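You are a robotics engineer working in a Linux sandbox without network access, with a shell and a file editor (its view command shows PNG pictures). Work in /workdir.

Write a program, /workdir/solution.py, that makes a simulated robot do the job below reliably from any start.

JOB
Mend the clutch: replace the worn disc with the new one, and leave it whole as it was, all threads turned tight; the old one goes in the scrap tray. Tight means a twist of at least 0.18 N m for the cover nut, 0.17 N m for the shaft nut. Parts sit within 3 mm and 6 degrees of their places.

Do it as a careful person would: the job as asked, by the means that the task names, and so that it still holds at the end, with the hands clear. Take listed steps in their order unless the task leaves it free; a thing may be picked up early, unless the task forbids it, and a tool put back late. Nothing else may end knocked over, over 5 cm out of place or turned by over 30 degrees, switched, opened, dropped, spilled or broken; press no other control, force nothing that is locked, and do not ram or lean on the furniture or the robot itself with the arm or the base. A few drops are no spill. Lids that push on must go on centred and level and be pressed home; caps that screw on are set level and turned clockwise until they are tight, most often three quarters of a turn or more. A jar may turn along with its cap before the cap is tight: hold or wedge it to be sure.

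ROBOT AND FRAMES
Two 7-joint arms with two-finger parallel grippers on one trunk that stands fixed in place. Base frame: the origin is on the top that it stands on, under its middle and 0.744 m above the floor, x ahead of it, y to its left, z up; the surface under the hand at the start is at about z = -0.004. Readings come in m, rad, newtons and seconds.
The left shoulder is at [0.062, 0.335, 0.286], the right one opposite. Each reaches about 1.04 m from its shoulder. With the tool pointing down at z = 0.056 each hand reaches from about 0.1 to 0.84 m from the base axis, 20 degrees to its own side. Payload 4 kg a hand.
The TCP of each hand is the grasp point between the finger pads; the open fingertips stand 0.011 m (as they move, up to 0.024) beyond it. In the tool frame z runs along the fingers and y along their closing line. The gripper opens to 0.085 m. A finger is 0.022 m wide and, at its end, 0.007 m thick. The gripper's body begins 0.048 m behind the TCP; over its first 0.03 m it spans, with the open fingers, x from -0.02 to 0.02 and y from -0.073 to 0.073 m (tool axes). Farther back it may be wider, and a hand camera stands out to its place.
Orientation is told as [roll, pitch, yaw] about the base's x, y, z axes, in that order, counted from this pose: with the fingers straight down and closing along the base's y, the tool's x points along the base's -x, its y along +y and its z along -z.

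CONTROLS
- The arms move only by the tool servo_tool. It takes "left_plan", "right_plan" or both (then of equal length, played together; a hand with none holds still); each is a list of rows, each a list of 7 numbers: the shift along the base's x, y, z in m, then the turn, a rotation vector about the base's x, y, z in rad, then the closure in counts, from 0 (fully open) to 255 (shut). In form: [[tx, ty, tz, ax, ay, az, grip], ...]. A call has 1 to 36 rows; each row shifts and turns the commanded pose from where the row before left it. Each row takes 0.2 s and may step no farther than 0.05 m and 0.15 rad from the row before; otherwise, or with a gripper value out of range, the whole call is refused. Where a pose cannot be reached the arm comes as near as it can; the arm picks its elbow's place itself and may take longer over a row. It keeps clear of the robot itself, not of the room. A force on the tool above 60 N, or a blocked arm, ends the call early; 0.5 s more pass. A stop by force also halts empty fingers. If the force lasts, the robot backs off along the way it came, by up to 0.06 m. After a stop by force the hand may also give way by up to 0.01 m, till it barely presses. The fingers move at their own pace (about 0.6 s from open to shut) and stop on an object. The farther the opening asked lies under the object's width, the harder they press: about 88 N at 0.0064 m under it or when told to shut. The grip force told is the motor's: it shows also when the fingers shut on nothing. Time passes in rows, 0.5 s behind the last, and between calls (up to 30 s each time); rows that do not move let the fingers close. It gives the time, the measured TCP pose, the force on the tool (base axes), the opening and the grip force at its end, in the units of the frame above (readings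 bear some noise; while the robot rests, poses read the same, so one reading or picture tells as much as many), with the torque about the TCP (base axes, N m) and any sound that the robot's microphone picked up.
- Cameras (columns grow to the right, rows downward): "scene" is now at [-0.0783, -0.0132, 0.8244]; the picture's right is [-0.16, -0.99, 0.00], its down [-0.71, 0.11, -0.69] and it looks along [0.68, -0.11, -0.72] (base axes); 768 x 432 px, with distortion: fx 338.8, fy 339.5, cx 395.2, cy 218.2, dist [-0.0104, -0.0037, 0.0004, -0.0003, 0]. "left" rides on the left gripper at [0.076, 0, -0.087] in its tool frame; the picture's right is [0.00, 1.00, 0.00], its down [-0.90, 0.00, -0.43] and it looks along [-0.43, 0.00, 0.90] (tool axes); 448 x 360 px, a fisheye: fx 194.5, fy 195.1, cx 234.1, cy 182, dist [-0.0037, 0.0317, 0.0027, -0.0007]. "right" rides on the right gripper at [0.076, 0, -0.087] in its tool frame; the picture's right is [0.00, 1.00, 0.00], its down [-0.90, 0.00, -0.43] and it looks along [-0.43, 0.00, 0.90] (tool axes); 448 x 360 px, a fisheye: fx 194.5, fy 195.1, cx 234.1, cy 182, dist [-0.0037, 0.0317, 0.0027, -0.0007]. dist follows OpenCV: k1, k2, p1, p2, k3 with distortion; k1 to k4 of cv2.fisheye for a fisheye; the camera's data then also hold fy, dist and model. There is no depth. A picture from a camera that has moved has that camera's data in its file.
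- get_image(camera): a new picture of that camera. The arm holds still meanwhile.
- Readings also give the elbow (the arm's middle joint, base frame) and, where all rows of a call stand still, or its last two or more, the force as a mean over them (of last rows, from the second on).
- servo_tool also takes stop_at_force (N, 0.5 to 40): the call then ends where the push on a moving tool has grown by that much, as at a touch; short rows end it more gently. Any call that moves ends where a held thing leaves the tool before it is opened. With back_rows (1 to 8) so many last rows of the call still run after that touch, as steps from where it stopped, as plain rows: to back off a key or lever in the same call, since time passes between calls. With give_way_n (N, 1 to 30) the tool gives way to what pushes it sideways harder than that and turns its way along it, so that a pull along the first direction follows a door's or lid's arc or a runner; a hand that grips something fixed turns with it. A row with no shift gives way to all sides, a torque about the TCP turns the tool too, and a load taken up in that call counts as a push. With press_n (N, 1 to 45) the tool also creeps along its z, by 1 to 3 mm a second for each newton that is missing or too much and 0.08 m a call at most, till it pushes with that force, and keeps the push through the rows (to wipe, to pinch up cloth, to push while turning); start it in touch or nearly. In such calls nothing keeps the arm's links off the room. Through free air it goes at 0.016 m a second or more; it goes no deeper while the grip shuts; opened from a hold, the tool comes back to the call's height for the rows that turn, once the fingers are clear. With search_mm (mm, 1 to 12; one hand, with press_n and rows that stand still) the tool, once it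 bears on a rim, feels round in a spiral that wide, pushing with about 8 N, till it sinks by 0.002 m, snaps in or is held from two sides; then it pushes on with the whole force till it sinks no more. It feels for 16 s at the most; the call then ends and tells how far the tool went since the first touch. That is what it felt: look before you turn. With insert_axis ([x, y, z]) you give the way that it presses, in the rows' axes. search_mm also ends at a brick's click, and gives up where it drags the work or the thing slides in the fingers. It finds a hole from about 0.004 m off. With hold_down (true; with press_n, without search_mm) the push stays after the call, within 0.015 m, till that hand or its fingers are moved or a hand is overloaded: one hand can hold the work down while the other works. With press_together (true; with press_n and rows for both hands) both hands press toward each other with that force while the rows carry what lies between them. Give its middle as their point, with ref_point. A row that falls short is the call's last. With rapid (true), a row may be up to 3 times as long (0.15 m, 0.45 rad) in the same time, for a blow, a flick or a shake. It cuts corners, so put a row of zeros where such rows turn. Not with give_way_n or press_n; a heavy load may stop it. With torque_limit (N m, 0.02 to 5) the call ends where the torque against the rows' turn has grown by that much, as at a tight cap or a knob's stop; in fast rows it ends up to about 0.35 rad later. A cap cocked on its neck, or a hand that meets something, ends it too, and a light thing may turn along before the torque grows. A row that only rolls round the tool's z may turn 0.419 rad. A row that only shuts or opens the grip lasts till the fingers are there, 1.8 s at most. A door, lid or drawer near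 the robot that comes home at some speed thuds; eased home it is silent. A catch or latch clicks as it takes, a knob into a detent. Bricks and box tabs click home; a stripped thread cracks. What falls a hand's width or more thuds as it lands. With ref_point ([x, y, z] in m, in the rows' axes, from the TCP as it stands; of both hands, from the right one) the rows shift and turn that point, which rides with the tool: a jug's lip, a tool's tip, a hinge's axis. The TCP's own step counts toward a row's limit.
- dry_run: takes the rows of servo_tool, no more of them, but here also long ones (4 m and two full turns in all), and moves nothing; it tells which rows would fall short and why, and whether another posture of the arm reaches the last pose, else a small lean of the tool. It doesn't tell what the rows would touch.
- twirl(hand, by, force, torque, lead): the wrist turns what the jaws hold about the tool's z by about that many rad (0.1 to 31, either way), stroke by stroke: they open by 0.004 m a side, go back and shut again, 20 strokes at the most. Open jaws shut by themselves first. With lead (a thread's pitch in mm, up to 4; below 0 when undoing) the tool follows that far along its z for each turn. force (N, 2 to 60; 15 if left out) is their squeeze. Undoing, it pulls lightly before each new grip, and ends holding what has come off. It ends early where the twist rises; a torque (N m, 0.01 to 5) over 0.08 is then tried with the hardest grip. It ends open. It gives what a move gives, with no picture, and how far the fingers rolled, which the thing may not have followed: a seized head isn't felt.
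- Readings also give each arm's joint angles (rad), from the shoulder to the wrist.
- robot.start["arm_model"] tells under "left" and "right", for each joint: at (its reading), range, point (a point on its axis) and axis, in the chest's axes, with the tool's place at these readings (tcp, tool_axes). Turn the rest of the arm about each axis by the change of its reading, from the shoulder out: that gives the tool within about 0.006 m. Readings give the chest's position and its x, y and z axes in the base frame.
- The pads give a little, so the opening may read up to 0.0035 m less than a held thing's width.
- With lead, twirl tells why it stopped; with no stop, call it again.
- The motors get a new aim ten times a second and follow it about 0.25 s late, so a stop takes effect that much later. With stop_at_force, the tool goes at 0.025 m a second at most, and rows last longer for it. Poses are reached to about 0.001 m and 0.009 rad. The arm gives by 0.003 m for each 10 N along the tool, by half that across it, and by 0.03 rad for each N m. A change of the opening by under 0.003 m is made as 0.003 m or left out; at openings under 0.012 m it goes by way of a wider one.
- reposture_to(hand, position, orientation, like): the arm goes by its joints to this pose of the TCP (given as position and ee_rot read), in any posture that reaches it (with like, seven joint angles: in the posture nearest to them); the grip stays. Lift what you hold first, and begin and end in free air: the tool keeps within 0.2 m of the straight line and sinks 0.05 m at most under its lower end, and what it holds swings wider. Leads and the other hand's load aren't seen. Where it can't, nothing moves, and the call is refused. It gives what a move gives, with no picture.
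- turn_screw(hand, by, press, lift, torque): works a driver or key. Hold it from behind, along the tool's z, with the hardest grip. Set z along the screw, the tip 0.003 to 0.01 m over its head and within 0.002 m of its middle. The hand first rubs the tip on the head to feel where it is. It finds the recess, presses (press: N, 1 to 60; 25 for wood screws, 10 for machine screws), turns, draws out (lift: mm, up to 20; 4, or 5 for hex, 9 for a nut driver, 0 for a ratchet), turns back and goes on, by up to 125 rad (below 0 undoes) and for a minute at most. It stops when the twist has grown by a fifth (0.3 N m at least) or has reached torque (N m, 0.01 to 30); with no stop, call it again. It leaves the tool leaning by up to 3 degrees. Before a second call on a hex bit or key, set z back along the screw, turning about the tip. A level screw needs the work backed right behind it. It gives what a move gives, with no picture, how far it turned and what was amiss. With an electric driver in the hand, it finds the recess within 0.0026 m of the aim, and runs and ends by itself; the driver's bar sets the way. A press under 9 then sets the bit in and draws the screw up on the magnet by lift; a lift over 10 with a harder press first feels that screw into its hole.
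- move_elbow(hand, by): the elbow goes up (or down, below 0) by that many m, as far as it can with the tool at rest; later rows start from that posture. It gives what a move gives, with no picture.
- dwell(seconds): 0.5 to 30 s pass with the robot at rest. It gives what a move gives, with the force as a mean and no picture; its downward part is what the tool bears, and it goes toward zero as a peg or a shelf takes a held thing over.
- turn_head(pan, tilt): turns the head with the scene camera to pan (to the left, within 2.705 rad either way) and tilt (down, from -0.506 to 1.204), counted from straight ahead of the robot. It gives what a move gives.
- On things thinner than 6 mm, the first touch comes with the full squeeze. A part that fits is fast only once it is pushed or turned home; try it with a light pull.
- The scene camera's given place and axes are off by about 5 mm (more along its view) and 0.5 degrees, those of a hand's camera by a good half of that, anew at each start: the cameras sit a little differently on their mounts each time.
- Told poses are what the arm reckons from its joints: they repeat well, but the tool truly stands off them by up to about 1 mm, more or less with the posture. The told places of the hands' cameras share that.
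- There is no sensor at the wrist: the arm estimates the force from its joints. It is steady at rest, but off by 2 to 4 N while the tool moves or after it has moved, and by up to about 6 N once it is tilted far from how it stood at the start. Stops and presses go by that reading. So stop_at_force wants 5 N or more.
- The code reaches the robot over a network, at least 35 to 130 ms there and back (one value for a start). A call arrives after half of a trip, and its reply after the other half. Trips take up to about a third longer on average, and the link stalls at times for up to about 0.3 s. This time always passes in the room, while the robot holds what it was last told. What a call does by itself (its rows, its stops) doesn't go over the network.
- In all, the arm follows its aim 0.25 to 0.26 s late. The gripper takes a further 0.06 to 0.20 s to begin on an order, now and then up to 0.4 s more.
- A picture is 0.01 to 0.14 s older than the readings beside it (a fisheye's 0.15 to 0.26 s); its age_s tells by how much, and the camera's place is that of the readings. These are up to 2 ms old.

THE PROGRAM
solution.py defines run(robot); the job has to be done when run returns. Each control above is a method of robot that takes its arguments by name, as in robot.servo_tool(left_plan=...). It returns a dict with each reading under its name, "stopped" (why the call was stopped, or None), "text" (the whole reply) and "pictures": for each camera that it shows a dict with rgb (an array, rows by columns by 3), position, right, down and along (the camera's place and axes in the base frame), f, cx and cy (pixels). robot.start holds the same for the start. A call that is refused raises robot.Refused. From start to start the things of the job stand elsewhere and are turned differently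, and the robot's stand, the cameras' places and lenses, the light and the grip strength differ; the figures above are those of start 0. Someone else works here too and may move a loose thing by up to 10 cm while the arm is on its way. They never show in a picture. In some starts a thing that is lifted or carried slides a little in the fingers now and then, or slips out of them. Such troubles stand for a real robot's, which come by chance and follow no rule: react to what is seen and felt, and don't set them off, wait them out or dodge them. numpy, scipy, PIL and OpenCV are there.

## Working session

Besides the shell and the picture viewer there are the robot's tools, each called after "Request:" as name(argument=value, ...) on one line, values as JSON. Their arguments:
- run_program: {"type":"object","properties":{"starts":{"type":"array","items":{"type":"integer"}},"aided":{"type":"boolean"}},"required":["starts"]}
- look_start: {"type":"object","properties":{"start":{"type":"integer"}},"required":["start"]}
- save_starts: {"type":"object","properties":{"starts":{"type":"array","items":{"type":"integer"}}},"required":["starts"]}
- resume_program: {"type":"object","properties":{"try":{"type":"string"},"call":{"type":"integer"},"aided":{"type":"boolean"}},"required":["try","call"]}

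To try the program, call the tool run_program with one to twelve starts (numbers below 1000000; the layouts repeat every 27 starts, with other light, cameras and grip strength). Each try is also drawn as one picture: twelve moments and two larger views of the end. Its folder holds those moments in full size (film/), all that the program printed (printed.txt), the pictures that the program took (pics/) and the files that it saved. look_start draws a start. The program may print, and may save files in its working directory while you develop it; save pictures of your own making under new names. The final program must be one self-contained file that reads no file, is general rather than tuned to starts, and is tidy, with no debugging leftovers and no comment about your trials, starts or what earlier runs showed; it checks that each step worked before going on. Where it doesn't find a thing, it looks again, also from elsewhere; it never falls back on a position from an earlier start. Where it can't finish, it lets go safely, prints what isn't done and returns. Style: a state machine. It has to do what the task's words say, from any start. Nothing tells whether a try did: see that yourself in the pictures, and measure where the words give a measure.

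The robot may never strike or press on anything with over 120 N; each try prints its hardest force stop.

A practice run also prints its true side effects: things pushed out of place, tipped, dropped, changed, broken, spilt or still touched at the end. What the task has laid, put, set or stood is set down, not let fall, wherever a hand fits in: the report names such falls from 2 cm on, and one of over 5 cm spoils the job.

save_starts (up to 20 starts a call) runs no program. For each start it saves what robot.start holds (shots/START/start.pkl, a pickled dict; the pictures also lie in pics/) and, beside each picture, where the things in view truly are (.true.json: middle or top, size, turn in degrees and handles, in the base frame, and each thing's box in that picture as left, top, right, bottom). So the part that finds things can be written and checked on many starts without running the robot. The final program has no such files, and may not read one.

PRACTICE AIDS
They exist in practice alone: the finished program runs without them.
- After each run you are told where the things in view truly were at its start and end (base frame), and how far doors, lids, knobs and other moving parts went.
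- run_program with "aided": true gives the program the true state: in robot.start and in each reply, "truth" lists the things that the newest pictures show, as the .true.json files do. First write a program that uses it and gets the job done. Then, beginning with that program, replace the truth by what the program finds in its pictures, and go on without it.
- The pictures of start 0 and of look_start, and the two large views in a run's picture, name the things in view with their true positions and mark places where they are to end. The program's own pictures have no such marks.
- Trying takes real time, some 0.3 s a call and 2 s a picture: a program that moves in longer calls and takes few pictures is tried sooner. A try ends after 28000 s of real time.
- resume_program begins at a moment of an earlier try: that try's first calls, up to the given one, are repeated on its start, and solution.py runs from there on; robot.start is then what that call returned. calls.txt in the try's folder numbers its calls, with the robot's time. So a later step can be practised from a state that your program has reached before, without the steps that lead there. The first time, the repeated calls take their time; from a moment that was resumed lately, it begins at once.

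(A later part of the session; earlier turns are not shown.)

```bash
cd /workdir && sed -n 1,430p src/f_job.py
```

```text
# ---------------------------------------------------------------------------------- the job

# Where the left hand stops to survey the bench, and where it stops next if that was not enough.
TOUR = [(0.42, 0.42), (0.70, 0.45), (0.72, 0.12), (0.48, 0.10), (0.27, 0.13)]
SECOND_TOUR = [(0.22, 0.62), (0.55, 0.68), (0.85, 0.30), (0.85, 0.0), (0.60, 0.25), (0.30, 0.33)]
# Where a lost thing is looked for, counted from where it last was.
SEARCH = [(0, -0.07), (0, 0.07), (-0.12, 0), (0.12, 0), (0, -0.25), (0, 0.25), (-0.3, 0.15), (-0.3, -0.15)]
# The headings, counted from the line from the shoulder, and the tilts that are tried for a grasp.
SWINGS = np.radians([0, 15, -15, 30, -30, 50, -50, 75, -75, 100, -100, 125, -125])
WINDING = (SWINGS != 0) & (abs(SWINGS) < 1.2)       # those at which a steep tilt winds the wrist up
TILTS = [-0.5, -0.35, 0.0, 0.2, 0.3, 0.38, LEAN, 0.54, 0.61, 0.68, 0.75, 0.85]

MEETING = np.array([0.45, 0.0, 0.46])       # where one hand gives a part to the other
TIPPING = 1.2                               # a part on its side falls on its face when tilted this far
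HOVER = 0.055                               # height over a grasp from which the hand takes a last look
RELAY, TOO_COSTLY = 0.012, 0.4              # planning costs; a pose that only just keeps clear costs 0.03
PATIENCE = 12                               # failures with one part that are borne


class Job:
    """The state machine: each state is a method that returns the next one."""

    def __init__(self, robot):
        self.robot = robot
        self.room = None
        self.arms = [Arm(robot, side) for side in SHOULDERS]
        self.grasps = [(arm, tilt) for arm in self.arms for tilt in TILTS]
        self.green = {}                     # the bench's tone in each camera
        self.views = []
        self.worker = self.arm = None       # the arm that works at the clutch; the one now in use
        self.axis, self.size = None, 1.0    # the clutch's place on the bench, and its size
        self.tray = None
        self.new_disc = NEW_DISC.scaled(0.96)
        self.parts, self.agenda = [], []    # the agenda lists (part, the state it is to get into)
        self.part = self.grasp = None       # the part at hand; (arm, tilt) with which it is held
        self.offset = self.marked = None    # where its foot is, and appeared at first, in the tool's axes
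        self.forget_failures()

    def forget_failures(self):
        self.failures = 0                   # with the part at hand, as are the following
        self.blocked = []                   # poses in which a step failed
        self.mistaken = []                  # places where it turned out not to be
        self.early = []                     # by how much it touched down too high
        self.retakes = 0

    def run(self):
        state = self.survey
        while state:
            try:
                state = state()
            except (Trouble, self.robot.Refused) as trouble:
                state = self.after(state, trouble)

    def after(self, state, trouble):
        """The state that follows a step that did not work."""
        print(f"{state.__name__}{' ' + self.part.name if self.part else ''}: {trouble}")
        self.failures += 1
        if self.part:
            self.note_trouble(self.part, trouble)
        if state == self.give_up:
            return None
        return self.recover if self.failures <= PATIENCE else self.give_up

    def note_trouble(self, part, trouble):
        """Notes what a failure tells about the part at hand."""
        part.troubled = True
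        if isinstance(trouble, Slipped) and apart(self.arm.tcp, part.home) < 0.025:
            part.state, part.place = "askew", part.home + 5 * part.pitch * UP
        elif isinstance(trouble, Slipped):
            part.state, part.last_seen = "lost", self.arm.tcp
        elif isinstance(trouble, Missing) and part.state not in ("fitted", "held"):
            self.mistaken.append(part.place)
            part.state, part.last_seen = "lost", part.last_seen if part.state == "found" else part.place
        else:
            self.blocked.append(self.arm.pose.copy())

    # ---- States: looking at the work.

    def survey(self):
        """Looks over the bench, maps it, and finds the clutch, the new disc and the tray."""
        for arm in self.arms:
            arm.open(FULL_OPEN)
            arm.rise()
            arm.unfold(self.rest_pose(arm))
        views = {"scene": []}
        for tilt in (0.75, 1.15):
            self.robot.turn_head(pan=0.0, tilt=tilt)
            views["scene"].append(View(self.robot.get_image(camera="scene")["pictures"]["scene"]))
        for tour in (TOUR, SECOND_TOUR):
            for arm in self.arms:
                views.setdefault(arm.side, []).extend(self.tour(arm, tour))
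            for camera, taken in views.items():
                self.green[camera] = bench_tone(taken)
                for view in taken:
                    view.name_colours(self.green[camera])
            self.views = sum(views.values(), [])
            found = [match_rings(self.views, rings, level_grid([0.5, 0, 0], 0.6, 0.85, 0.005))
                     for rings in (CLUTCH_RINGS, self.new_disc.rings, TRAY_RINGS)]
            if min(score for _, score in found) > 0.75 and (tour is SECOND_TOUR or not self.failures):
                break
        else:
            raise Trouble("the clutch, the new disc and the tray are not all to be seen")
        self.axis, self.new_disc.place, tray = (place for place, _ in found)
        self.room = Room(self.views, [(self.axis, 0.11), (self.new_disc.place, 0.065), (tray, 0.11)])
        above = min(self.views, key=lambda view: apart(view.origin, tray) + (view.lens["model"] != "fisheye"))
        self.tray = fit_tray(above, tray, np.arange(0.116, 0.17, 0.004)) or Tray(tray)
        self.worker = min(self.arms, key=lambda arm: apart(arm.shoulder, self.axis))
        return self.measure

    def measure(self):
        """Finds the three nuts from close by, the camera's error with them, and the heights by touch."""
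        arm = self.use(self.worker)
        arm.open(FULL_OPEN)
        above = arm.facing(self.axis + 0.205 * UP)
        aside = np.append(0.07 * unit(above[3] + np.pi / 2), np.zeros(3))
        ends = (above + aside, above - aside, changed(above, roll=2.1), changed(above, roll=-2.1))
        leaning = arm.drawn_in(self.best_pose(STACK[-1], (arm, LEAN), self.axis + 0.17 * UP)[0])
        views = []
        for pose in [leaning] + [self.room.as_far_as_free(arm, above, end) for end in ends]:
            self.travel(arm, pose)
            views.append(self.look(arm))
        guess = match_rings(views[:1], CLUTCH_RINGS[:2], level_grid(self.axis, 0.06, 0.06, 0.001))[0] + 0.136 * UP
        tops = adjust(views, [guess], [SHAFT_NUT_FACE], 0.014)[0]
        tops = [tops[0], *find_studs(views, tops[0])]
        for reach in (0.005, 0.002):
            tops, error, misfit = adjust(views, tops, [SHAFT_NUT_FACE] + [COVER_NUT_FACE] * 2, reach)
        self.size = apart(tops[1], tops[2]) / (2 * STUD_RADIUS)
        if misfit > 0.5 or abs(self.size - 1) > 0.15 or apart(tops[1:].mean(0), tops[0]) > 0.003:
            raise Trouble("what is seen there does not fit the clutch")
        arm.camera_error = error
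        self.axis = tops[0] - NUT_TOP * self.size * UP
        self.lay_out(tops[1:])
        other = self.other(arm)
        if self.work_cost(other) < self.work_cost(arm) - 0.5:
            self.worker = other
            return self.measure

        nut = self.parts[0]
        arm.open(nut.width + 0.012)
        self.travel(arm, self.over_clutch(nut.grasp(nut.home, above[3], 0.0), nut))
        bench = self.feel_height(nut.home[2]) - PULLEY_TOP * self.size
        if abs(bench - self.axis[2]) > 0.007:
            raise Trouble("the pulley is not felt where it is seen")
        self.axis[2] = self.tray.middle[2] = self.new_disc.place[2] = bench
        self.lay_out(tops[1:])
        for part in sorted(self.parts[:-2], key=lambda part: (part.tilt, -part.extent)):
            part.spot = self.parking_spot(part, (arm, part.tilt))
        worn, *rest = self.parts[-2::-1]
        at_once = self.route(worn, self.only((arm, LEAN)), "scrapped")[0] < GOOD_CLEARANCE
        self.agenda = [(part, "loose") for part in rest[::-1]] + [(worn, "scrapped" if at_once else "loose")]
        self.agenda += [(part, "fitted") for part in [self.new_disc] + rest] + [(worn, "scrapped")]
        return self.choose

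    def lay_out(self, studs):
        """Makes the list of parts, at the measured size and places."""
        self.new_disc = replace(NEW_DISC.scaled(self.size), place=self.new_disc.place)
        self.parts = [part.scaled(self.size) for part in STACK] + [self.new_disc]
        for part in self.parts:
            part.home = self.axis + part.seat * UP
        for nut, stud in zip(self.cover_nuts, studs):
            nut.home[:2] = stud[:2]
        for part in self.parts[:-1]:
            part.place = part.home.copy()

    def work_cost(self, arm):
        return sum(self.best_pose(part, (arm, part.tilt), part.home)[1] for part in self.parts)

    # ---- States: the work itself.

    def choose(self):
        """Takes the next thing on the agenda."""
        while self.agenda[0][0].state == self.agenda[0][1]:
            if len(self.agenda) == 1:
                return self.finish
            self.agenda.pop(0)
            self.forget_failures()
        self.part = self.agenda[0][0]
        return {"fitted": self.take_off, "askew": self.take_off, "loose": self.pick_up, "found": self.pick_up,
                "held": self.deliver, "lost": self.search, "started": self.tighten}[self.part.state]

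    def take_off(self):
        """Takes a part off the clutch and lifts it clear."""
        part, arm = self.part, self.use(self.worker)
        was_askew = part.state == "askew"
        pose = self.reach_in(part, self.pose_at_clutch(part, part.place))
        if part.pitch:
            pose = self.centre_on(part, pose)
            if not was_askew:
                self.note_axis(part)
            self.unscrew(part, pose)
        else:
            arm.grip(part.width, FIRM)
        self.take_hold(part, arm, part.tilt)
        if arm.creep(self.clear_height(part, arm.pose), force=25):
            raise Trouble("it sticks")
        if part.pitch:
            arm.roll(pose[5] - arm.pose[5])
        return self.retake if was_askew and self.agenda[0][1] == "fitted" else self.choose

    def pick_up(self):
        """Looks at a loose part, takes it and lifts it."""
        part = self.part
        arm, tilt = grasp = self.grasp_for(part)
        self.use(arm).open(FULL_OPEN)
        self.travel(arm, arm.drawn_in(changed(self.best_pose(part, grasp, part.place)[0], HOVER)))
        view = self.look(arm)
        self.inspect(part, view)
        pose = self.best_pose(part, grasp, part.place, as_now=True)[0]
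        if part.ears:
            pose[5] = self.roll_along(find_ears(view, part.place, part), pose)
        arm.open(part.width + (0.009 if self.blocked and not part.tipped else 0.016))
        arm.line(changed(pose, (part.width if part.tipped else part.height - part.floor) + 0.012))
        pose = self.lower_to(pose)
        self.grasp = grasp
        if part.tipped:
            return self.stand_up
        if tilt == 0 and self.room_around(part, part.place) > part.radius + 0.022:
            self.centre_on(part, pose)
        else:
            arm.grip(part.width, FIRM)
        self.take_hold(part, arm, tilt)
        arm.line(changed(arm.pose, 0.02), step=0.015)
        return self.turn_over if part.on_its_head else self.deliver

    def stand_up(self):
        """Takes a part that lies on its side by its rim, to set it down with the hand tilted another way."""
        part, (arm, tilt) = self.part, self.grasp
        width = arm.close_on(part.height)
        if width < part.width - 0.004 and tilt == 0:
            arm.open(part.width + 0.016)
            arm.roll(-np.pi / 2)
            width = arm.close_on(part.height)
        arm.load, part.state = width, "held"
        self.offset = arm.axes.T @ (part.place + part.radius * UP - arm.tcp)
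        self.grasp = (arm, 0.0 if tilt else TIPPING)
        arm.line(changed(arm.pose, 0.02), step=0.015)
        return self.retake

    def turn_over(self):
        """Hands a nut that is held by its sleeve to the other arm, which takes its head and stands it up."""
        nut, (giver, tilt) = self.part, self.grasp
        taker, way = self.other(giver), -np.sign(giver.shoulder[1]) * np.pi / 2
        across = np.append(unit(way), np.zeros(3))
        self.travel(giver, giver.facing(MEETING - 0.2 * across[:3], tilt))
        self.fly(giver, np.array([*MEETING, way - np.sign(way) * tilt, np.pi / 2, -way]))
        depth = nut.height - nut.floor - 0.001 - finger_tip(2 * nut.skirt)
        pose = np.array([*(giver.tcp + giver.axes @ self.offset), -way, np.pi / 2, 0.0]) - depth * across
        taker.open(2 * nut.skirt + 0.016)
        self.fly(taker, pose + 0.12 * across)
        taker.line(pose, step=0.01)
        try:
            taker.grip(2 * nut.skirt, FIRM)
            giver.open(nut.width + 0.014)
            nut.note_turned_over()
            self.grasp, self.offset, taker.load = (taker, 0.0), nut.grasp(np.zeros(3), 0.0, 0.0)[:3], nut.width
        finally:
            self.arm = self.grasp[0]
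            idle = self.other(self.arm)
            idle.open(0.045)
            idle.line(idle.pose + (0.12 if idle is taker else -0.12) * across, step=0.02)
            self.rest(idle)
        return self.retake

    def deliver(self):
        """Decides where the held part goes: to its goal, or first onto the bench."""
        part, wanted = self.agenda[0]
        if wanted != "loose":
            part.spot = self.route(part, self.only(self.grasp), wanted)[2]
        elif part.spot is None or self.failures:
            part.spot = self.parking_spot(part, self.grasp)
        return self.park if part.spot is not None else self.scrap if wanted == "scrapped" else self.fit

    def park(self):
        """Stands the held part on its spot on the bench. One that lay on its side is then looked at again."""
        part = self.part
        pose = self.best_pose(part, self.grasp, part.spot)[0]
        self.travel(self.arm, self.arm.drawn_in(changed(pose, HOVER)))
        self.set_down(pose, 0.012 if part.tipped else 0.006)
        if part.tipped:
            part.state, part.tipped = "found", self.grasp[1] != TIPPING
        return self.choose

    def scrap(self):
        """Lays the worn disc in the middle of the tray, and sees that it is there."""
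        part, arm = self.part, self.arm
        expected = self.tray
        self.travel(arm, arm.drawn_in(changed(self.best_pose(part, self.grasp, expected.middle)[0], HOVER)))
        self.tray = (fit_tray(self.look(arm), expected.middle, [expected.side])
                     or replace(expected, middle=self.look_for(tray_likeness, expected.middle)))
        if apart(self.tray.middle, expected.middle) > 0.015:
            return self.deliver
        self.set_down(self.best_pose(part, self.grasp, self.tray.middle, as_now=True)[0], 0.012)
        arm.open(FULL_OPEN)
        arm.line(arm.drawn_in(changed(arm.pose, 0.05)))
        if not lies_in_tray(self.look(arm), part):
            raise Trouble("it does not lie in the tray")
        part.state = "scrapped"
        return self.choose

    def fit(self):
        """Lowers the held part onto its shaft or stud."""
        part, arm = self.part, self.arm
        pose = self.pose_at_clutch(part, part.home)
        self.travel(arm, self.over_clutch(pose, part))
        view = self.look(arm)
        if np.linalg.norm(self.seen_in_hand(view) - self.marked) > max(0.0025, 0.4 * part.bore) and self.retakes < 2:
            print(f"the {part.name} has slid in the fingers: taking it anew")
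            self.retakes += 1
            return self.retake
        if part.ears:
            turn = self.stud_angle - find_ear_holes(view, arm.tcp + arm.axes @ self.offset, self.stud_angle, self.size)
            pose[5] += turn
        pose[:3] = part.home - tool_axes(pose) @ self.offset
        entry = changed(pose, self.clear_height(part, pose) - pose[2] - 0.006)
        arm.line(entry)
        self.sink_into_place(part, pose)
        if part.pitch:
            self.find_thread(part, pose)
            part.state, part.place = "started", part.home.copy()
            return self.tighten
        arm.open(part.width + 0.012)
        part.state, part.place = "fitted", part.home.copy()
        self.withdraw()
        return self.choose

    def retake(self):
        """Puts the held part down again, to get a new hold on it."""
        self.part.spot = self.parking_spot(self.part, self.grasp)
        return self.park

    def tighten(self):
        """Runs a nut down, turns it on with ever more squeeze until it is tight, and feels that it is down."""
        nut, arm = self.part, self.use(self.worker)
        pose = self.pose_at_clutch(nut, nut.home + 0.0015 * UP)
        if apart(arm.pose, pose) > 0.005 or arm.pose[2] > pose[2] + 0.015:
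            self.reach_in(nut, pose)
        low, high = self.roll_range(pose)
        twists = [0.0]
        while min(twists[-2:]) < 0.25 and (len(twists) - 1) * (high - low) < THREAD:
            twists.append(self.stroke(nut, rolled(pose, high), high - low, LIGHT))
        for squeeze in (LIGHT, FIRM, HARD, HARD, HARD):
            twist = np.mean([self.stroke(nut, changed(pose, roll=0.4), 0.8, squeeze) for _ in range(5)])
            if twist > (TIGHT if squeeze == HARD else WELL_TIGHT):
                break
        arm.line(changed(pose, nut.height - nut.floor + 0.012))
        arm.open(nut.width / 2)
        proud = self.feel_height(nut.home[2] + nut.height) - nut.home[2] - nut.height
        nut.place = nut.home + max(proud, 0.0) * UP
        self.withdraw()
        if proud > 0.003:
            nut.state = "askew"
            raise Trouble("it does not run down")
        if twist < TIGHT:
            raise Trouble("it does not get tight")
        nut.state = "fitted"
        return self.choose

    def search(self):
        """Looks for a part that has slipped away or is not where it was."""
        part = self.part
        part.state, part.place = "found", self.look_for(partial(self.likeness, part), self.on_bench(part.last_seen))
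        return self.choose

    def recover(self):
        """Gets the hand out of the way after a step that did not work."""
        if not self.agenda:
            if self.worker and self.failures % 3:
                return self.measure
            if self.arm:
                self.rest(self.arm)
            return self.survey
        if not self.arm.load and self.arm.opening < self.part.width:
            self.arm.open(max(self.arm.reading("opening"), self.part.width) + 0.012)
        self.withdraw()
        return self.retake if self.arm.load else self.choose

    def finish(self):
        for arm in self.arms:
            self.rest(arm)
        print("The new disc is in, the nuts are tight and the worn disc lies in the scrap tray.")

    def give_up(self):
        """Lets go safely, and tells what is left undone."""
        left = [f"the {part.name} is not {state}" for part, state in dict(self.agenda).items() if part.state != state]
        print("Not done:", "; ".join(left) or ("the arms are not at rest" if self.agenda else "nothing was changed"))
        if self.part:
            if self.arm.load:
                self.arm.creep(self.axis[2])
            self.arm.open(self.arm.reading("opening") + 0.012)
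            self.withdraw()
        if self.arm:
            self.rest(self.arm)

    # ---- Steps at the clutch.

    @property
    def cover_nuts(self):
        return [part for part in self.parts if part.name == COVER_NUT.name]

    @property
    def stud_angle(self):
        x, y, _ = self.cover_nuts[1].home - self.cover_nuts[0].home
        return np.arctan2(y, x)

    @staticmethod
    def roll_along(angle, pose):
        """The roll at which the fingers close along a level direction."""
        return (angle - pose[3] - 0.3) % np.pi - np.pi / 2 + 0.3

    def note_axis(self, nut):
        """Where a nut is felt to sit, there is its stud, or the shaft with all that goes on it."""
        on_shaft = [part for part in self.parts if part not in self.cover_nuts]
        for part in on_shaft if nut in on_shaft else [nut]:
            part.home[:2] = nut.place[:2]
            if part.state == "fitted":
                part.place[:2] = nut.place[:2]

    def pose_at_clutch(self, part, place):
        pose = self.best_pose(part, (self.worker, part.tilt), place)[0]
        if part.ears:
            pose[5] = self.roll_along(self.stud_angle, pose)
        return pose

    def clear_height(self, part, pose):
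        """The TCP's height at which the held part is just clear of what it goes on."""
        top = part.seat + 0.012 if part in self.cover_nuts else SHAFT_TOP * self.size
        return self.axis[2] + top + 0.01 + part.grasp(np.zeros(3), pose[3], pose[4])[2]

    def over_clutch(self, pose, part):
```

```bash
cd /workdir && sed -n 431,860p src/f_job.py
```

```text
        """The pose above pose in which hand and part can move across the clutch."""
        height = self.axis[2] + NUT_TOP * self.size + 0.012 + part.grasp(np.zeros(3), pose[3], pose[4])[2]
        return self.worker.drawn_in(changed(pose, height - pose[2]))

    def reach_in(self, part, pose):
        """Brings the open fingers around a part on the clutch."""
        arm = self.worker
        arm.open(part.width + (0.01 if part.pitch else 0.014))
        if apart(arm.pose, pose) > 0.002 or abs(arm.pose[2] - pose[2]) > 0.01:
            self.travel(arm, self.over_clutch(pose, part))
            if part.state != "askew":
                arm.line(changed(pose, part.height - part.floor + 0.005))
        return self.lower_to(pose)

    def lower_to(self, pose):
        """Lowers the open fingers to pose, or to just above what they meet. Returns the pose they get to."""
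        arm = self.arm
        if arm.creep(pose[2]) and arm.pose[2] > pose[2] + 0.001:
            pose = changed(pose, arm.pose[2] + 0.0015 - pose[2])
            self.blocked.append(pose)
            arm.line(pose)
        return pose

    def withdraw(self):
        """Raises the hand from a part: over the clutch, clear of it."""
        arm = self.arm
        height = arm.pose[2] + 0.03 * (arm.pose[2] < CLUTTER_TOP)
        if apart(arm.pose, self.axis) < 0.12:
            height = max(self.over_clutch(arm.pose, self.part)[2], arm.pose[2])
        arm.line(arm.drawn_in(changed(arm.pose, min(0.03, height - arm.pose[2]))), step=0.02)
        arm.line(arm.drawn_in(changed(arm.pose, height - arm.pose[2])), step=0.02)

    def feel_height(self, expected):
        """The height of what is under the finger tips, by touch."""
        arm = self.worker
        tips = finger_tip(arm.reading("opening"))
        if not arm.creep(expected + tips - 0.013):
            raise Trouble("nothing is felt where it should be")
        height = arm.tcp[2] - tips
        arm.line(changed(arm.pose, 0.004))
        return height

    def roll_range(self, pose):
        """How far the hand can roll both ways at a nut."""
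        pose = changed(pose, 0.01)
        return [self.room.as_far_as_free(self.worker, pose, rolled(pose, end))[5] for end in (-ROLL, ROLL)]

    def comes_free(self):
        """Whether the gripped nut follows a light pull. If it only stirs, the pull goes a little farther."""
        arm, start = self.worker, self.worker.tcp[2]
        pull = max(start + 0.003 - arm.aim[2], 0.0025)
        arm.nudge(pull)
        if 0.00025 < arm.tcp[2] - start < 0.002:
            arm.nudge(0.002)
            pull += 0.002
        if arm.tcp[2] - start > 0.0016:
            return True
        arm.nudge(-pull)
        return False

    def unscrew(self, nut, pose):
        """Turns the gripped nut until it comes free, and ends holding it."""
        arm = self.worker
        low, high = self.roll_range(pose)
        for _ in range(int(1.5 * THREAD / (high - low)) + 1):
            arm.grip(nut.width, HARD)
            turn = high - arm.pose[5]
            rise = nut.pitch * turn / (2 * np.pi)
            arm.roll(turn, rise)
            pose[2] += rise
            nut.place[2] += rise
            before = arm.tcp[2]
            if self.comes_free():
                nut.place[2] += arm.tcp[2] - before
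                return
            arm.open(nut.width + 0.009)
            arm.roll(low - high)
            arm.line(rolled(pose, low))
        raise Trouble("it does not come off")

    def stroke(self, nut, start, turn, squeeze):
        """Turns a nut clockwise once, the fingers slipping on it when it is tight. Returns the twist."""
        arm = self.worker
        if arm.opening < nut.width:
            arm.open(nut.width + 0.009)
        if abs(start[5] - arm.pose[5]) > 0.1:
            arm.roll(start[5] - arm.pose[5])
        arm.line(start)
        arm.grip(nut.width, squeeze)
        arm.roll(-turn, -nut.pitch * turn / (2 * np.pi))
        loaded = arm.reading("torque")[2]
        arm.open(nut.width + 0.009)
        return loaded - arm.reading("torque")[2]

    def sink_into_place(self, part, pose):
        """Lowers the held part to its seat, or a nut to its thread, feeling for the way where it catches."""
        arm = self.worker
        for attempt in range(6):
            arm.creep(pose[2] - 0.006)
            left = arm.pose[2] - pose[2]
            if left < part.slack:
                return
            if part.ears and left < 0.02 and attempt % 2 == 0:
                self.wiggle()
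            else:
                arm.feel_for_hole()
        raise Trouble("it does not go into place")

    def wiggle(self):
        """Turns the cover to and fro under a light push, until its ears drop over the studs."""
        arm = self.worker
        start, middle = arm.tcp[2], arm.pose[5]
        arm.nudge(-0.003)
        for turn in (0.012, -0.012, 0.025, -0.025, 0.04, -0.04, 0.055, -0.055, 0.0):
            arm.roll(middle + turn - arm.pose[5], step=0.008)
            if start - arm.tcp[2] > 0.0015:
                return

    def find_thread(self, nut, pose):
        """Turns a nut that rests on its stud, without letting go, until the thread holds it."""
        arm = self.worker
        low, high = self.roll_range(pose)
        for attempt in range(5):
            arm.nudge(0.001)
            arm.roll(high - arm.pose[5])
            arm.creep(pose[2])
            if attempt % 2:
                arm.feel_for_hole()
            arm.nudge(-0.0015)
            arm.roll(low - arm.pose[5], -nut.pitch * (high - low) / (2 * np.pi))
            if not self.comes_free():
                return
        raise Trouble("the thread does not take")

    # ---- Steps with a part in the fingers.

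    def centre_on(self, part, pose):
        """Grips across and then along: this centres a loose part, and tells where a fixed one is."""
        arm, pose = self.arm, pose.copy()
        opening = arm.opening
        for roll in (-np.pi / 2, 0.0):
            arm.open(opening)
            arm.line(changed(pose, roll=roll))
            arm.grip(part.width, FIRM)
            closing = arm.axes[:2, 1]
            pose[:2] += closing * ((arm.tcp - pose[:3])[:2] @ closing)
        part.place[:2] = pose[:2]
        return pose

    def take_hold(self, part, arm, tilt):
        """Notes how the gripped part sits in the fingers."""
        self.grasp, arm.load, part.state = (arm, tilt), part.width, "held"
        self.offset = arm.axes.T @ (part.place - arm.tcp)
        self.marked = self.seen_in_hand(self.look(arm))
        if tilt:
            self.offset = self.marked * [1, 0, 1]

    def seen_in_hand(self, view):
        arm = self.arm
        return arm.axes.T @ (view.fit_circles(arm.tcp + arm.axes @ self.offset, self.part.circles, 0.008) - arm.tcp)

    def set_down(self, pose, slack):
        """Lowers the held part until it stands, lets go and draws back.

        An early touch means that something lies there, or, if it comes as early elsewhere,
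        that the part has slid down in the fingers.
        """
        part, arm = self.part, self.arm
        arm.line(changed(pose, 0.028), step=0.012)
        if not arm.creep(pose[2] - 0.012, force=6):
            raise Trouble("nothing is felt under it")
        early = arm.pose[2] - pose[2]
        if early > slack and not any(abs(early - before) < 0.002 for before in self.early):
            self.early.append(early)
            raise Trouble("it touches down too early")
        part.place = part.last_seen = self.on_bench(arm.tcp + arm.axes @ self.offset)
        arm.open(part.width + 0.014)
        part.state = "loose"
        self.withdraw()

    # ---- Looking.

    def look(self, arm):
        view = arm.look()
        view.name_colours(self.green[arm.side])
        return view

    def tour(self, arm, stops):
        """Pictures from above the clutter at stops, which are mirrored for the right arm."""
        views = []
        for x, y in stops:
            self.fly(arm, arm.drawn_in(arm.facing([x, y * np.sign(arm.shoulder[1]), 0.38], 0.55)))
            views.append(arm.look())
        self.fly(arm, self.rest_pose(arm))
        return views

    def inspect(self, part, view):
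        """Sees from close by where exactly a loose part is, and how it lies."""
        grid = level_grid(part.place, part.radius + 0.04, part.radius + 0.04, 0.002)
        too_far = 2.0 * (apart(grid, part.place) > 0.018)
        part.tipped = False
        place, score = match_rings([view], part.rings, grid, too_far)
        if part.troubled and part in self.cover_nuts and shows_sleeve(view, place, part) != part.on_its_head:
            part.note_turned_over()
            place, score = match_rings([view], part.rings, grid, too_far)
        place = view.fit_circles(place, part.circles, 0.005)
        if part.troubled and part.small and not (score > 0.62 and lies_flat(view, place, part)):
            if part.on_its_head:
                part.note_turned_over()
            part.tipped = True
            place, score = match_rings([view], part.rings, grid, too_far)
        if score < (0.9 if part.tipped else 0.62):
            raise Missing("it is not where it was")
        part.place = place

    def likeness(self, part, views, grid):
        """How much the part seems to lie at each place of a grid where nothing else is known to be."""
        scores = []
        for lying in part.attitudes:
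            bench = np.max([ring_scores([view], [("bench", 1.0, *lying.face)], grid) for view in views], axis=0)
            was_there = (ring_scores(self.views, lying.rings, grid) > 0.6) & (part is not self.new_disc)
            scores.append(ring_scores(views, lying.rings, grid) - np.maximum(bench - 0.6, 0)
                          - 0.5 * was_there - 0.1 * lying.tipped)
        taken = (self.room_around(part, grid) < 0.004) | (self.tray.gap(grid) < 0.008) & (part.colour == "red")
        hemmed_in = self.room.gap(grid + 0.03 * UP) < 0.005
        return np.max(scores, axis=0) - 2.0 * taken - 0.25 * hemmed_in

    def look_for(self, likeness, around):
        """The place of a thing near around, looked for from ever more sides."""
        views, grid = [], level_grid(around, 0.6, 0.6, 0.003)
        for x, y in SEARCH:
            point = np.clip(around + (x, y, 0), [0.25, -0.8, -1], [0.9, 0.8, 1])
            arm = self.arm
            if not arm.load:
                if apart(point, arm.shoulder) > apart(point, self.other(arm).shoulder) + 0.15:
                    arm = self.use(self.other(arm))
                arm.open(FULL_OPEN)
            self.travel(arm, arm.viewpoint(point))
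            views.append(self.look(arm))
            scores = likeness(views, grid) - 0.25 * apart(grid, around)
            scores -= sum(0.15 * (apart(grid, place) < 0.018) for place in self.mistaken)
            if len(views) > 1 and scores.max() > 1.12 - 0.07 * len(views):
                return grid.reshape(-1, 3)[scores.argmax()]
        raise Trouble("it is nowhere to be seen")

    # ---- Planning.

    def on_bench(self, point):
        return np.array([point[0], point[1], self.axis[2]])

    def columns(self, but=None, clutch=True):
        """The tall things that are not in the map."""
        z, columns = self.axis[2], []
        if clutch:
            shapes = [(self.axis, 0.03, NUT_TOP), (self.axis, 0.066, COVER_NUT_TOP)]
            shapes += [(nut.home, 0.02, COVER_NUT_TOP) for nut in self.cover_nuts]
            columns += [(*place[:2], radius, z + top * self.size) for place, radius, top in shapes]
        for part in self.parts:
            place = part.place if part.state == "loose" else part.spot
            if part is not but and part.height > 0.03 and place is not None:
                columns.append((*place[:2], part.width / 2, z + part.height))
        return columns

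    def best_pose(self, part, grasp, places, as_now=False):
        """For each place, the roomiest pose in which grasp holds the part there, and its cost.

        With as_now, the hand keeps its heading if it can.
        """
        arm, tilt = grasp
        places = np.asarray(places)
        poses = part.grasp(places[..., None, :], arm.azimuth(places)[..., None] + SWINGS * (tilt != 0), tilt)
        poses[..., 5] = np.clip(SWINGS, -1.3, 2.2) * (tilt == 0)
        trials = [poses] + [arm.drawn_in(changed(poses, rise)) for rise in (HOVER, 0.12, 0.18)]
        trials += [changed(poses, roll=-np.pi / 2)] * (tilt == 0)
        on_bench = bool(np.all(places[..., 2] < self.axis[2] + 0.02))
        room = self.room.clearance(arm, np.stack(trials), self.columns(but=part, clutch=on_bench)).min(0)
        if on_bench and (part.ears or not part.flared):
            outermost = max(part.ears - 0.008, part.radius + 0.011) * unit(poses[..., 3] + poses[..., 5] + np.pi / 2)
            free = np.minimum(*(self.room_around(part, places[..., None, :] + way * outermost) for way in (-1, 1)))
            room = np.minimum(room, 2 * free - 0.03 if part.ears else free + 0.008)
        cost = np.maximum(GOOD_CLEARANCE - room, 0) ** 2 / GOOD_CLEARANCE
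        cost = cost + 0.002 * (abs(SWINGS) + abs(tilt - part.tilt)) + 0.05 * WINDING * (tilt == TIPPING)
        for pose in self.blocked:
            cost = cost + 0.012 * ((apart(poses, pose) < 0.02) & (abs(poses - pose)[..., 3:] @ [1, 3, 1] < 0.6))
        if as_now:
            cost = cost + 0.05 * abs(poses - arm.pose)[..., 3:].sum(-1)
        best = cost.argmin(-1)[..., None]
        return np.take_along_axis(poses, best[..., None], -2)[..., 0, :], np.take_along_axis(cost, best, -1)[..., 0]

    def room_around(self, part, points):
        """How far it is from points on the bench, or in the tray, to anything but the part."""
        gaps = [self.room.free_radius(points), abs(self.tray.gap(points))]
        gaps += [box_gap(points, self.axis, self.stud_angle, half_sides) for half_sides in FOOTPRINT * self.size]
        gaps += [apart(points, other.place) - other.radius
                 for other in self.parts if other is not part and other.state in ("loose", "scrapped")]
        return np.min(gaps, axis=0)

    def gap_to_parts(self, part, spots):
        """The gap between the part at spots and the other parts, or the room that is kept for them."""
        gaps = [apart(spots, self.axis) - 0.1 * self.size]
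        for other in self.parts:
            place = other.place if other.state == "loose" else other.spot
            if other is not part and place is not None:
                gaps.append(apart(spots, place) - other.extent)
        return np.min(gaps, axis=0) - part.extent

    def free_spots(self, part):
        """Places on the bare bench with room for the part and for fingers around it."""
        spots = level_grid([0.56, 0.0, self.axis[2]], 0.44, 0.8, 0.02).reshape(-1, 3)
        margin = 0.012 if part.flared else 0.026
        return spots[(self.room.free_radius(spots) > max(part.radius + 0.012, 0.045))
                     & (self.tray.gap(spots) > part.extent + margin) & (self.gap_to_parts(part, spots) > margin)]

    def spot_costs(self, part, grasp, spots):
        arm, tilt = grasp
        costs = np.full(len(spots), np.inf)
        near = apart(spots, arm.shoulder) < REACH[1] - 0.012 + WRIST_TO_TCP * abs(np.sin(tilt))
        costs[near] = self.best_pose(part, grasp, spots[near])[1] if near.any() else []
        for pose in self.blocked:
            costs += 0.1 * (apart(spots, pose) < part.extent + 0.05)
        cramped = np.maximum(0.065 - self.room.free_radius(spots), 0)
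        crowded = np.maximum(0.06 - self.gap_to_parts(part, spots), 0) * (not part.flared)
        hidden = np.maximum(0.06 - self.room.gap(np.linspace(spots, self.axis, 12) + 0.16 * UP).min(0), 0)
        return costs + 0.012 * apart(spots, self.axis) + 0.5 * cramped + 0.03 * crowded + 0.2 * hidden

    def parking_spot(self, part, grasp):
        spots = self.free_spots(part)
        shared = apart(spots, self.other(grasp[0]).shoulder) < 0.95      # kept free for handing over
        costs = self.spot_costs(part, grasp, spots) + 0.01 * shared * (grasp[0] is self.worker)
        if grasp != (self.worker, part.tilt):
            costs += np.minimum(self.spot_costs(part, (self.worker, part.tilt), spots), 2 * RELAY)
        if min(costs, default=np.inf) > TOO_COSTLY:
            raise Trouble("there is no room to put it down")
        return spots[costs.argmin()]

    def grasp_for(self, part):
        """The best grasp to pick a part up with, given what is to be done with it."""
        costs, wanted = self.grasp_costs(part, part.place), self.agenda[0][1]
        if part.tipped or part.on_its_head or wanted == "loose":
            costs += [0.02 * (tilt != 0 and part.tipped) + 0.01 * (arm is not self.worker) for arm, tilt in self.grasps]
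            cost, grasp = costs.min(), self.grasps[costs.argmin()]
        else:
            cost, grasp, _ = self.route(part, costs, wanted)
        if cost > TOO_COSTLY:
            raise Missing("it is out of reach")
        return grasp

    def grasp_costs(self, part, place):
        return np.array([self.best_pose(part, grasp, place)[1] for grasp in self.grasps])

    def only(self, grasp):
        return np.array([0.0 if other == grasp else np.inf for other in self.grasps])

    def route(self, part, starts, wanted):
        """How to get a part fitted or scrapped, given the cost of having it in each grasp.

        Returns the cost, the grasp, and the spot where it is to be put down for another grasp, if it is.
        """
        ends = self.grasp_costs(part, self.tray.middle) if wanted == "scrapped" else self.only((self.worker, part.tilt))
        onward, spots = ends, self.free_spots(part)
        toll = RELAY * (1 if part.tilt else 3)
        if (starts + ends).min() > toll and len(spots):
            there = np.array([self.spot_costs(part, grasp, spots) for grasp in self.grasps])
            for _ in range(2):
                by_spot = there + (there + onward[:, None]).min(0) + toll
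                onward = np.minimum(ends, by_spot.min(1))
        best = (starts + onward).argmin()
        spot = None if onward[best] == ends[best] else spots[by_spot[best].argmin()]
        return starts[best] + onward[best], self.grasps[best], spot

    # ---- Travelling.

    def other(self, arm):
        return self.arms[1 - self.arms.index(arm)]

    def use(self, arm):
        """Makes way for an arm."""
        if self.arm is not arm:
            self.rest(self.other(arm))
        self.arm = arm
        return arm

    @staticmethod
    def rest_pose(arm):
        aside = 0.53 * unit(1.15 * np.sign(arm.shoulder[1]))
        return arm.facing(arm.shoulder * [1, 1, 0] + aside + SAFE_HEIGHT * UP, 0.3)

    def rest(self, arm):
        if apart(arm.pose, self.rest_pose(arm)) > 0.02:
            self.travel(arm, self.rest_pose(arm))

    @staticmethod
    def fly(arm, goal):
        """Moves above all clutter."""
        for leg in arm.legs(goal, max(arm.pose[2], goal[2])):
            arm.follow(leg)
            arm.raise_elbow()

    def travel(self, arm, goal):
        """Goes to a pose; by way of its rest, if the arm has wound itself up."""
        arm.raise_elbow()
        if not arm.twisted:
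            self.cross(arm, goal)
        if arm.twisted:
            if arm.pose[2] < LOOKOUT - 0.01:
                self.fly(arm, arm.drawn_in(changed(arm.pose, SAFE_HEIGHT - arm.pose[2])))
            arm.unfold(self.rest_pose(arm))
            self.cross(arm, goal)

    def cross(self, arm, goal):
        """Goes to a pose by the lowest way that keeps clear of things."""
        load = None
        if arm.load:
            load = (self.part.extent, self.part.grasp(np.zeros(3), 0.0, self.grasp[1])[2])
        lowest, columns, ways = max(arm.pose[2], goal[2]), self.columns(but=self.part), []
        for height in np.arange(lowest, max(lowest, SAFE_HEIGHT) + 0.001, 0.025):
            legs = arm.legs(goal, height)
            room = self.room.clearance(arm, np.vstack(legs + [goal[None]]), columns, load)
            ways.append(((np.maximum(GOOD_CLEARANCE - room, 0) ** 2).sum() + 0.004 * height, room.min(), legs))
        _, room, legs = min(ways, key=lambda way: way[0])
        if room < -0.5:
            raise Trouble("there is no way for the arm")
        for leg in legs:
            arm.follow(leg)
            arm.raise_elbow()


def run(robot):
    Job(robot).run()
```

```bash
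cd /workdir && for s in 162 167 179 187; do echo == $s; ls runs/041_start$s; ls runs/041_start$s/film | tr '\n' ' '; echo; cat runs/041_start$s/printed.txt | head -30; done
```

```text
== 162
calls.txt
film
film.png
pics
printed.txt
solution.py
00_0s.png 01_44s.png 02_87s.png 03_155s.png 04_259s.png 05_361s.png 06_574s.png 07_751s.png 08_940s.png 09_1157s.png 10_1353s.png 11_1590s.png 
The new disc is in, the nuts are tight and the worn disc lies in the scrap tray.
== 167
calls.txt
film
film.png
pics
printed.txt
solution.py
00_0s.png 01_46s.png 02_97s.png 03_165s.png 04_279s.png 05_436s.png 06_612s.png 07_796s.png 08_982s.png 09_1221s.png 10_1505s.png 11_1799s.png 
park cover: it slipped out of the fingers
fit shaft nut: it slipped out of the fingers
stand_up shaft nut: the fingers did not find it
The new disc is in, the nuts are tight and the worn disc lies in the scrap tray.
== 179
calls.txt
film
film.png
pics
printed.txt
solution.py
00_0s.png 01_48s.png 02_102s.png 03_171s.png 04_287s.png 05_446s.png 06_616s.png 07_800s.png 08_989s.png 09_1222s.png 10_1505s.png 11_1804s.png 
take_off spacer: it slipped out of the fingers
take_off spacer: it slipped out of the fingers
fit shaft nut: it slipped out of the fingers
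The new disc is in, the nuts are tight and the worn disc lies in the scrap tray.
== 187
calls.txt
film
film.png
pics
printed.txt
solution.py
00_0s.png 01_47s.png 02_129s.png 03_206s.png 04_349s.png 05_543s.png 06_831s.png 07_1030s.png 08_1274s.png 09_1571s.png 10_2143s.png 11_2422s.png 
the cover has slid in the fingers: taking it anew
park cover: it slipped out of the fingers
pick_up spacer: it is not where it was
pick_up spacer: it slipped out of the fingers
park spacer: it slipped out of the fingers
stand_up spacer: the fingers did not find it
stand_up spacer: the fingers did not find it
pick_up spacer: it is not where it was
pick_up spacer: it is not where it was
search spacer: it is nowhere to be seen
search spacer: it is nowhere to be seen
pick_up spacer: it is not where it was
search spacer: it is nowhere to be seen
search spacer: it is nowhere to be seen
search spacer: it is nowhere to be seen
Not done: the spacer is not fitted; the pulley is not fitted; the shaft nut is not fitted
```

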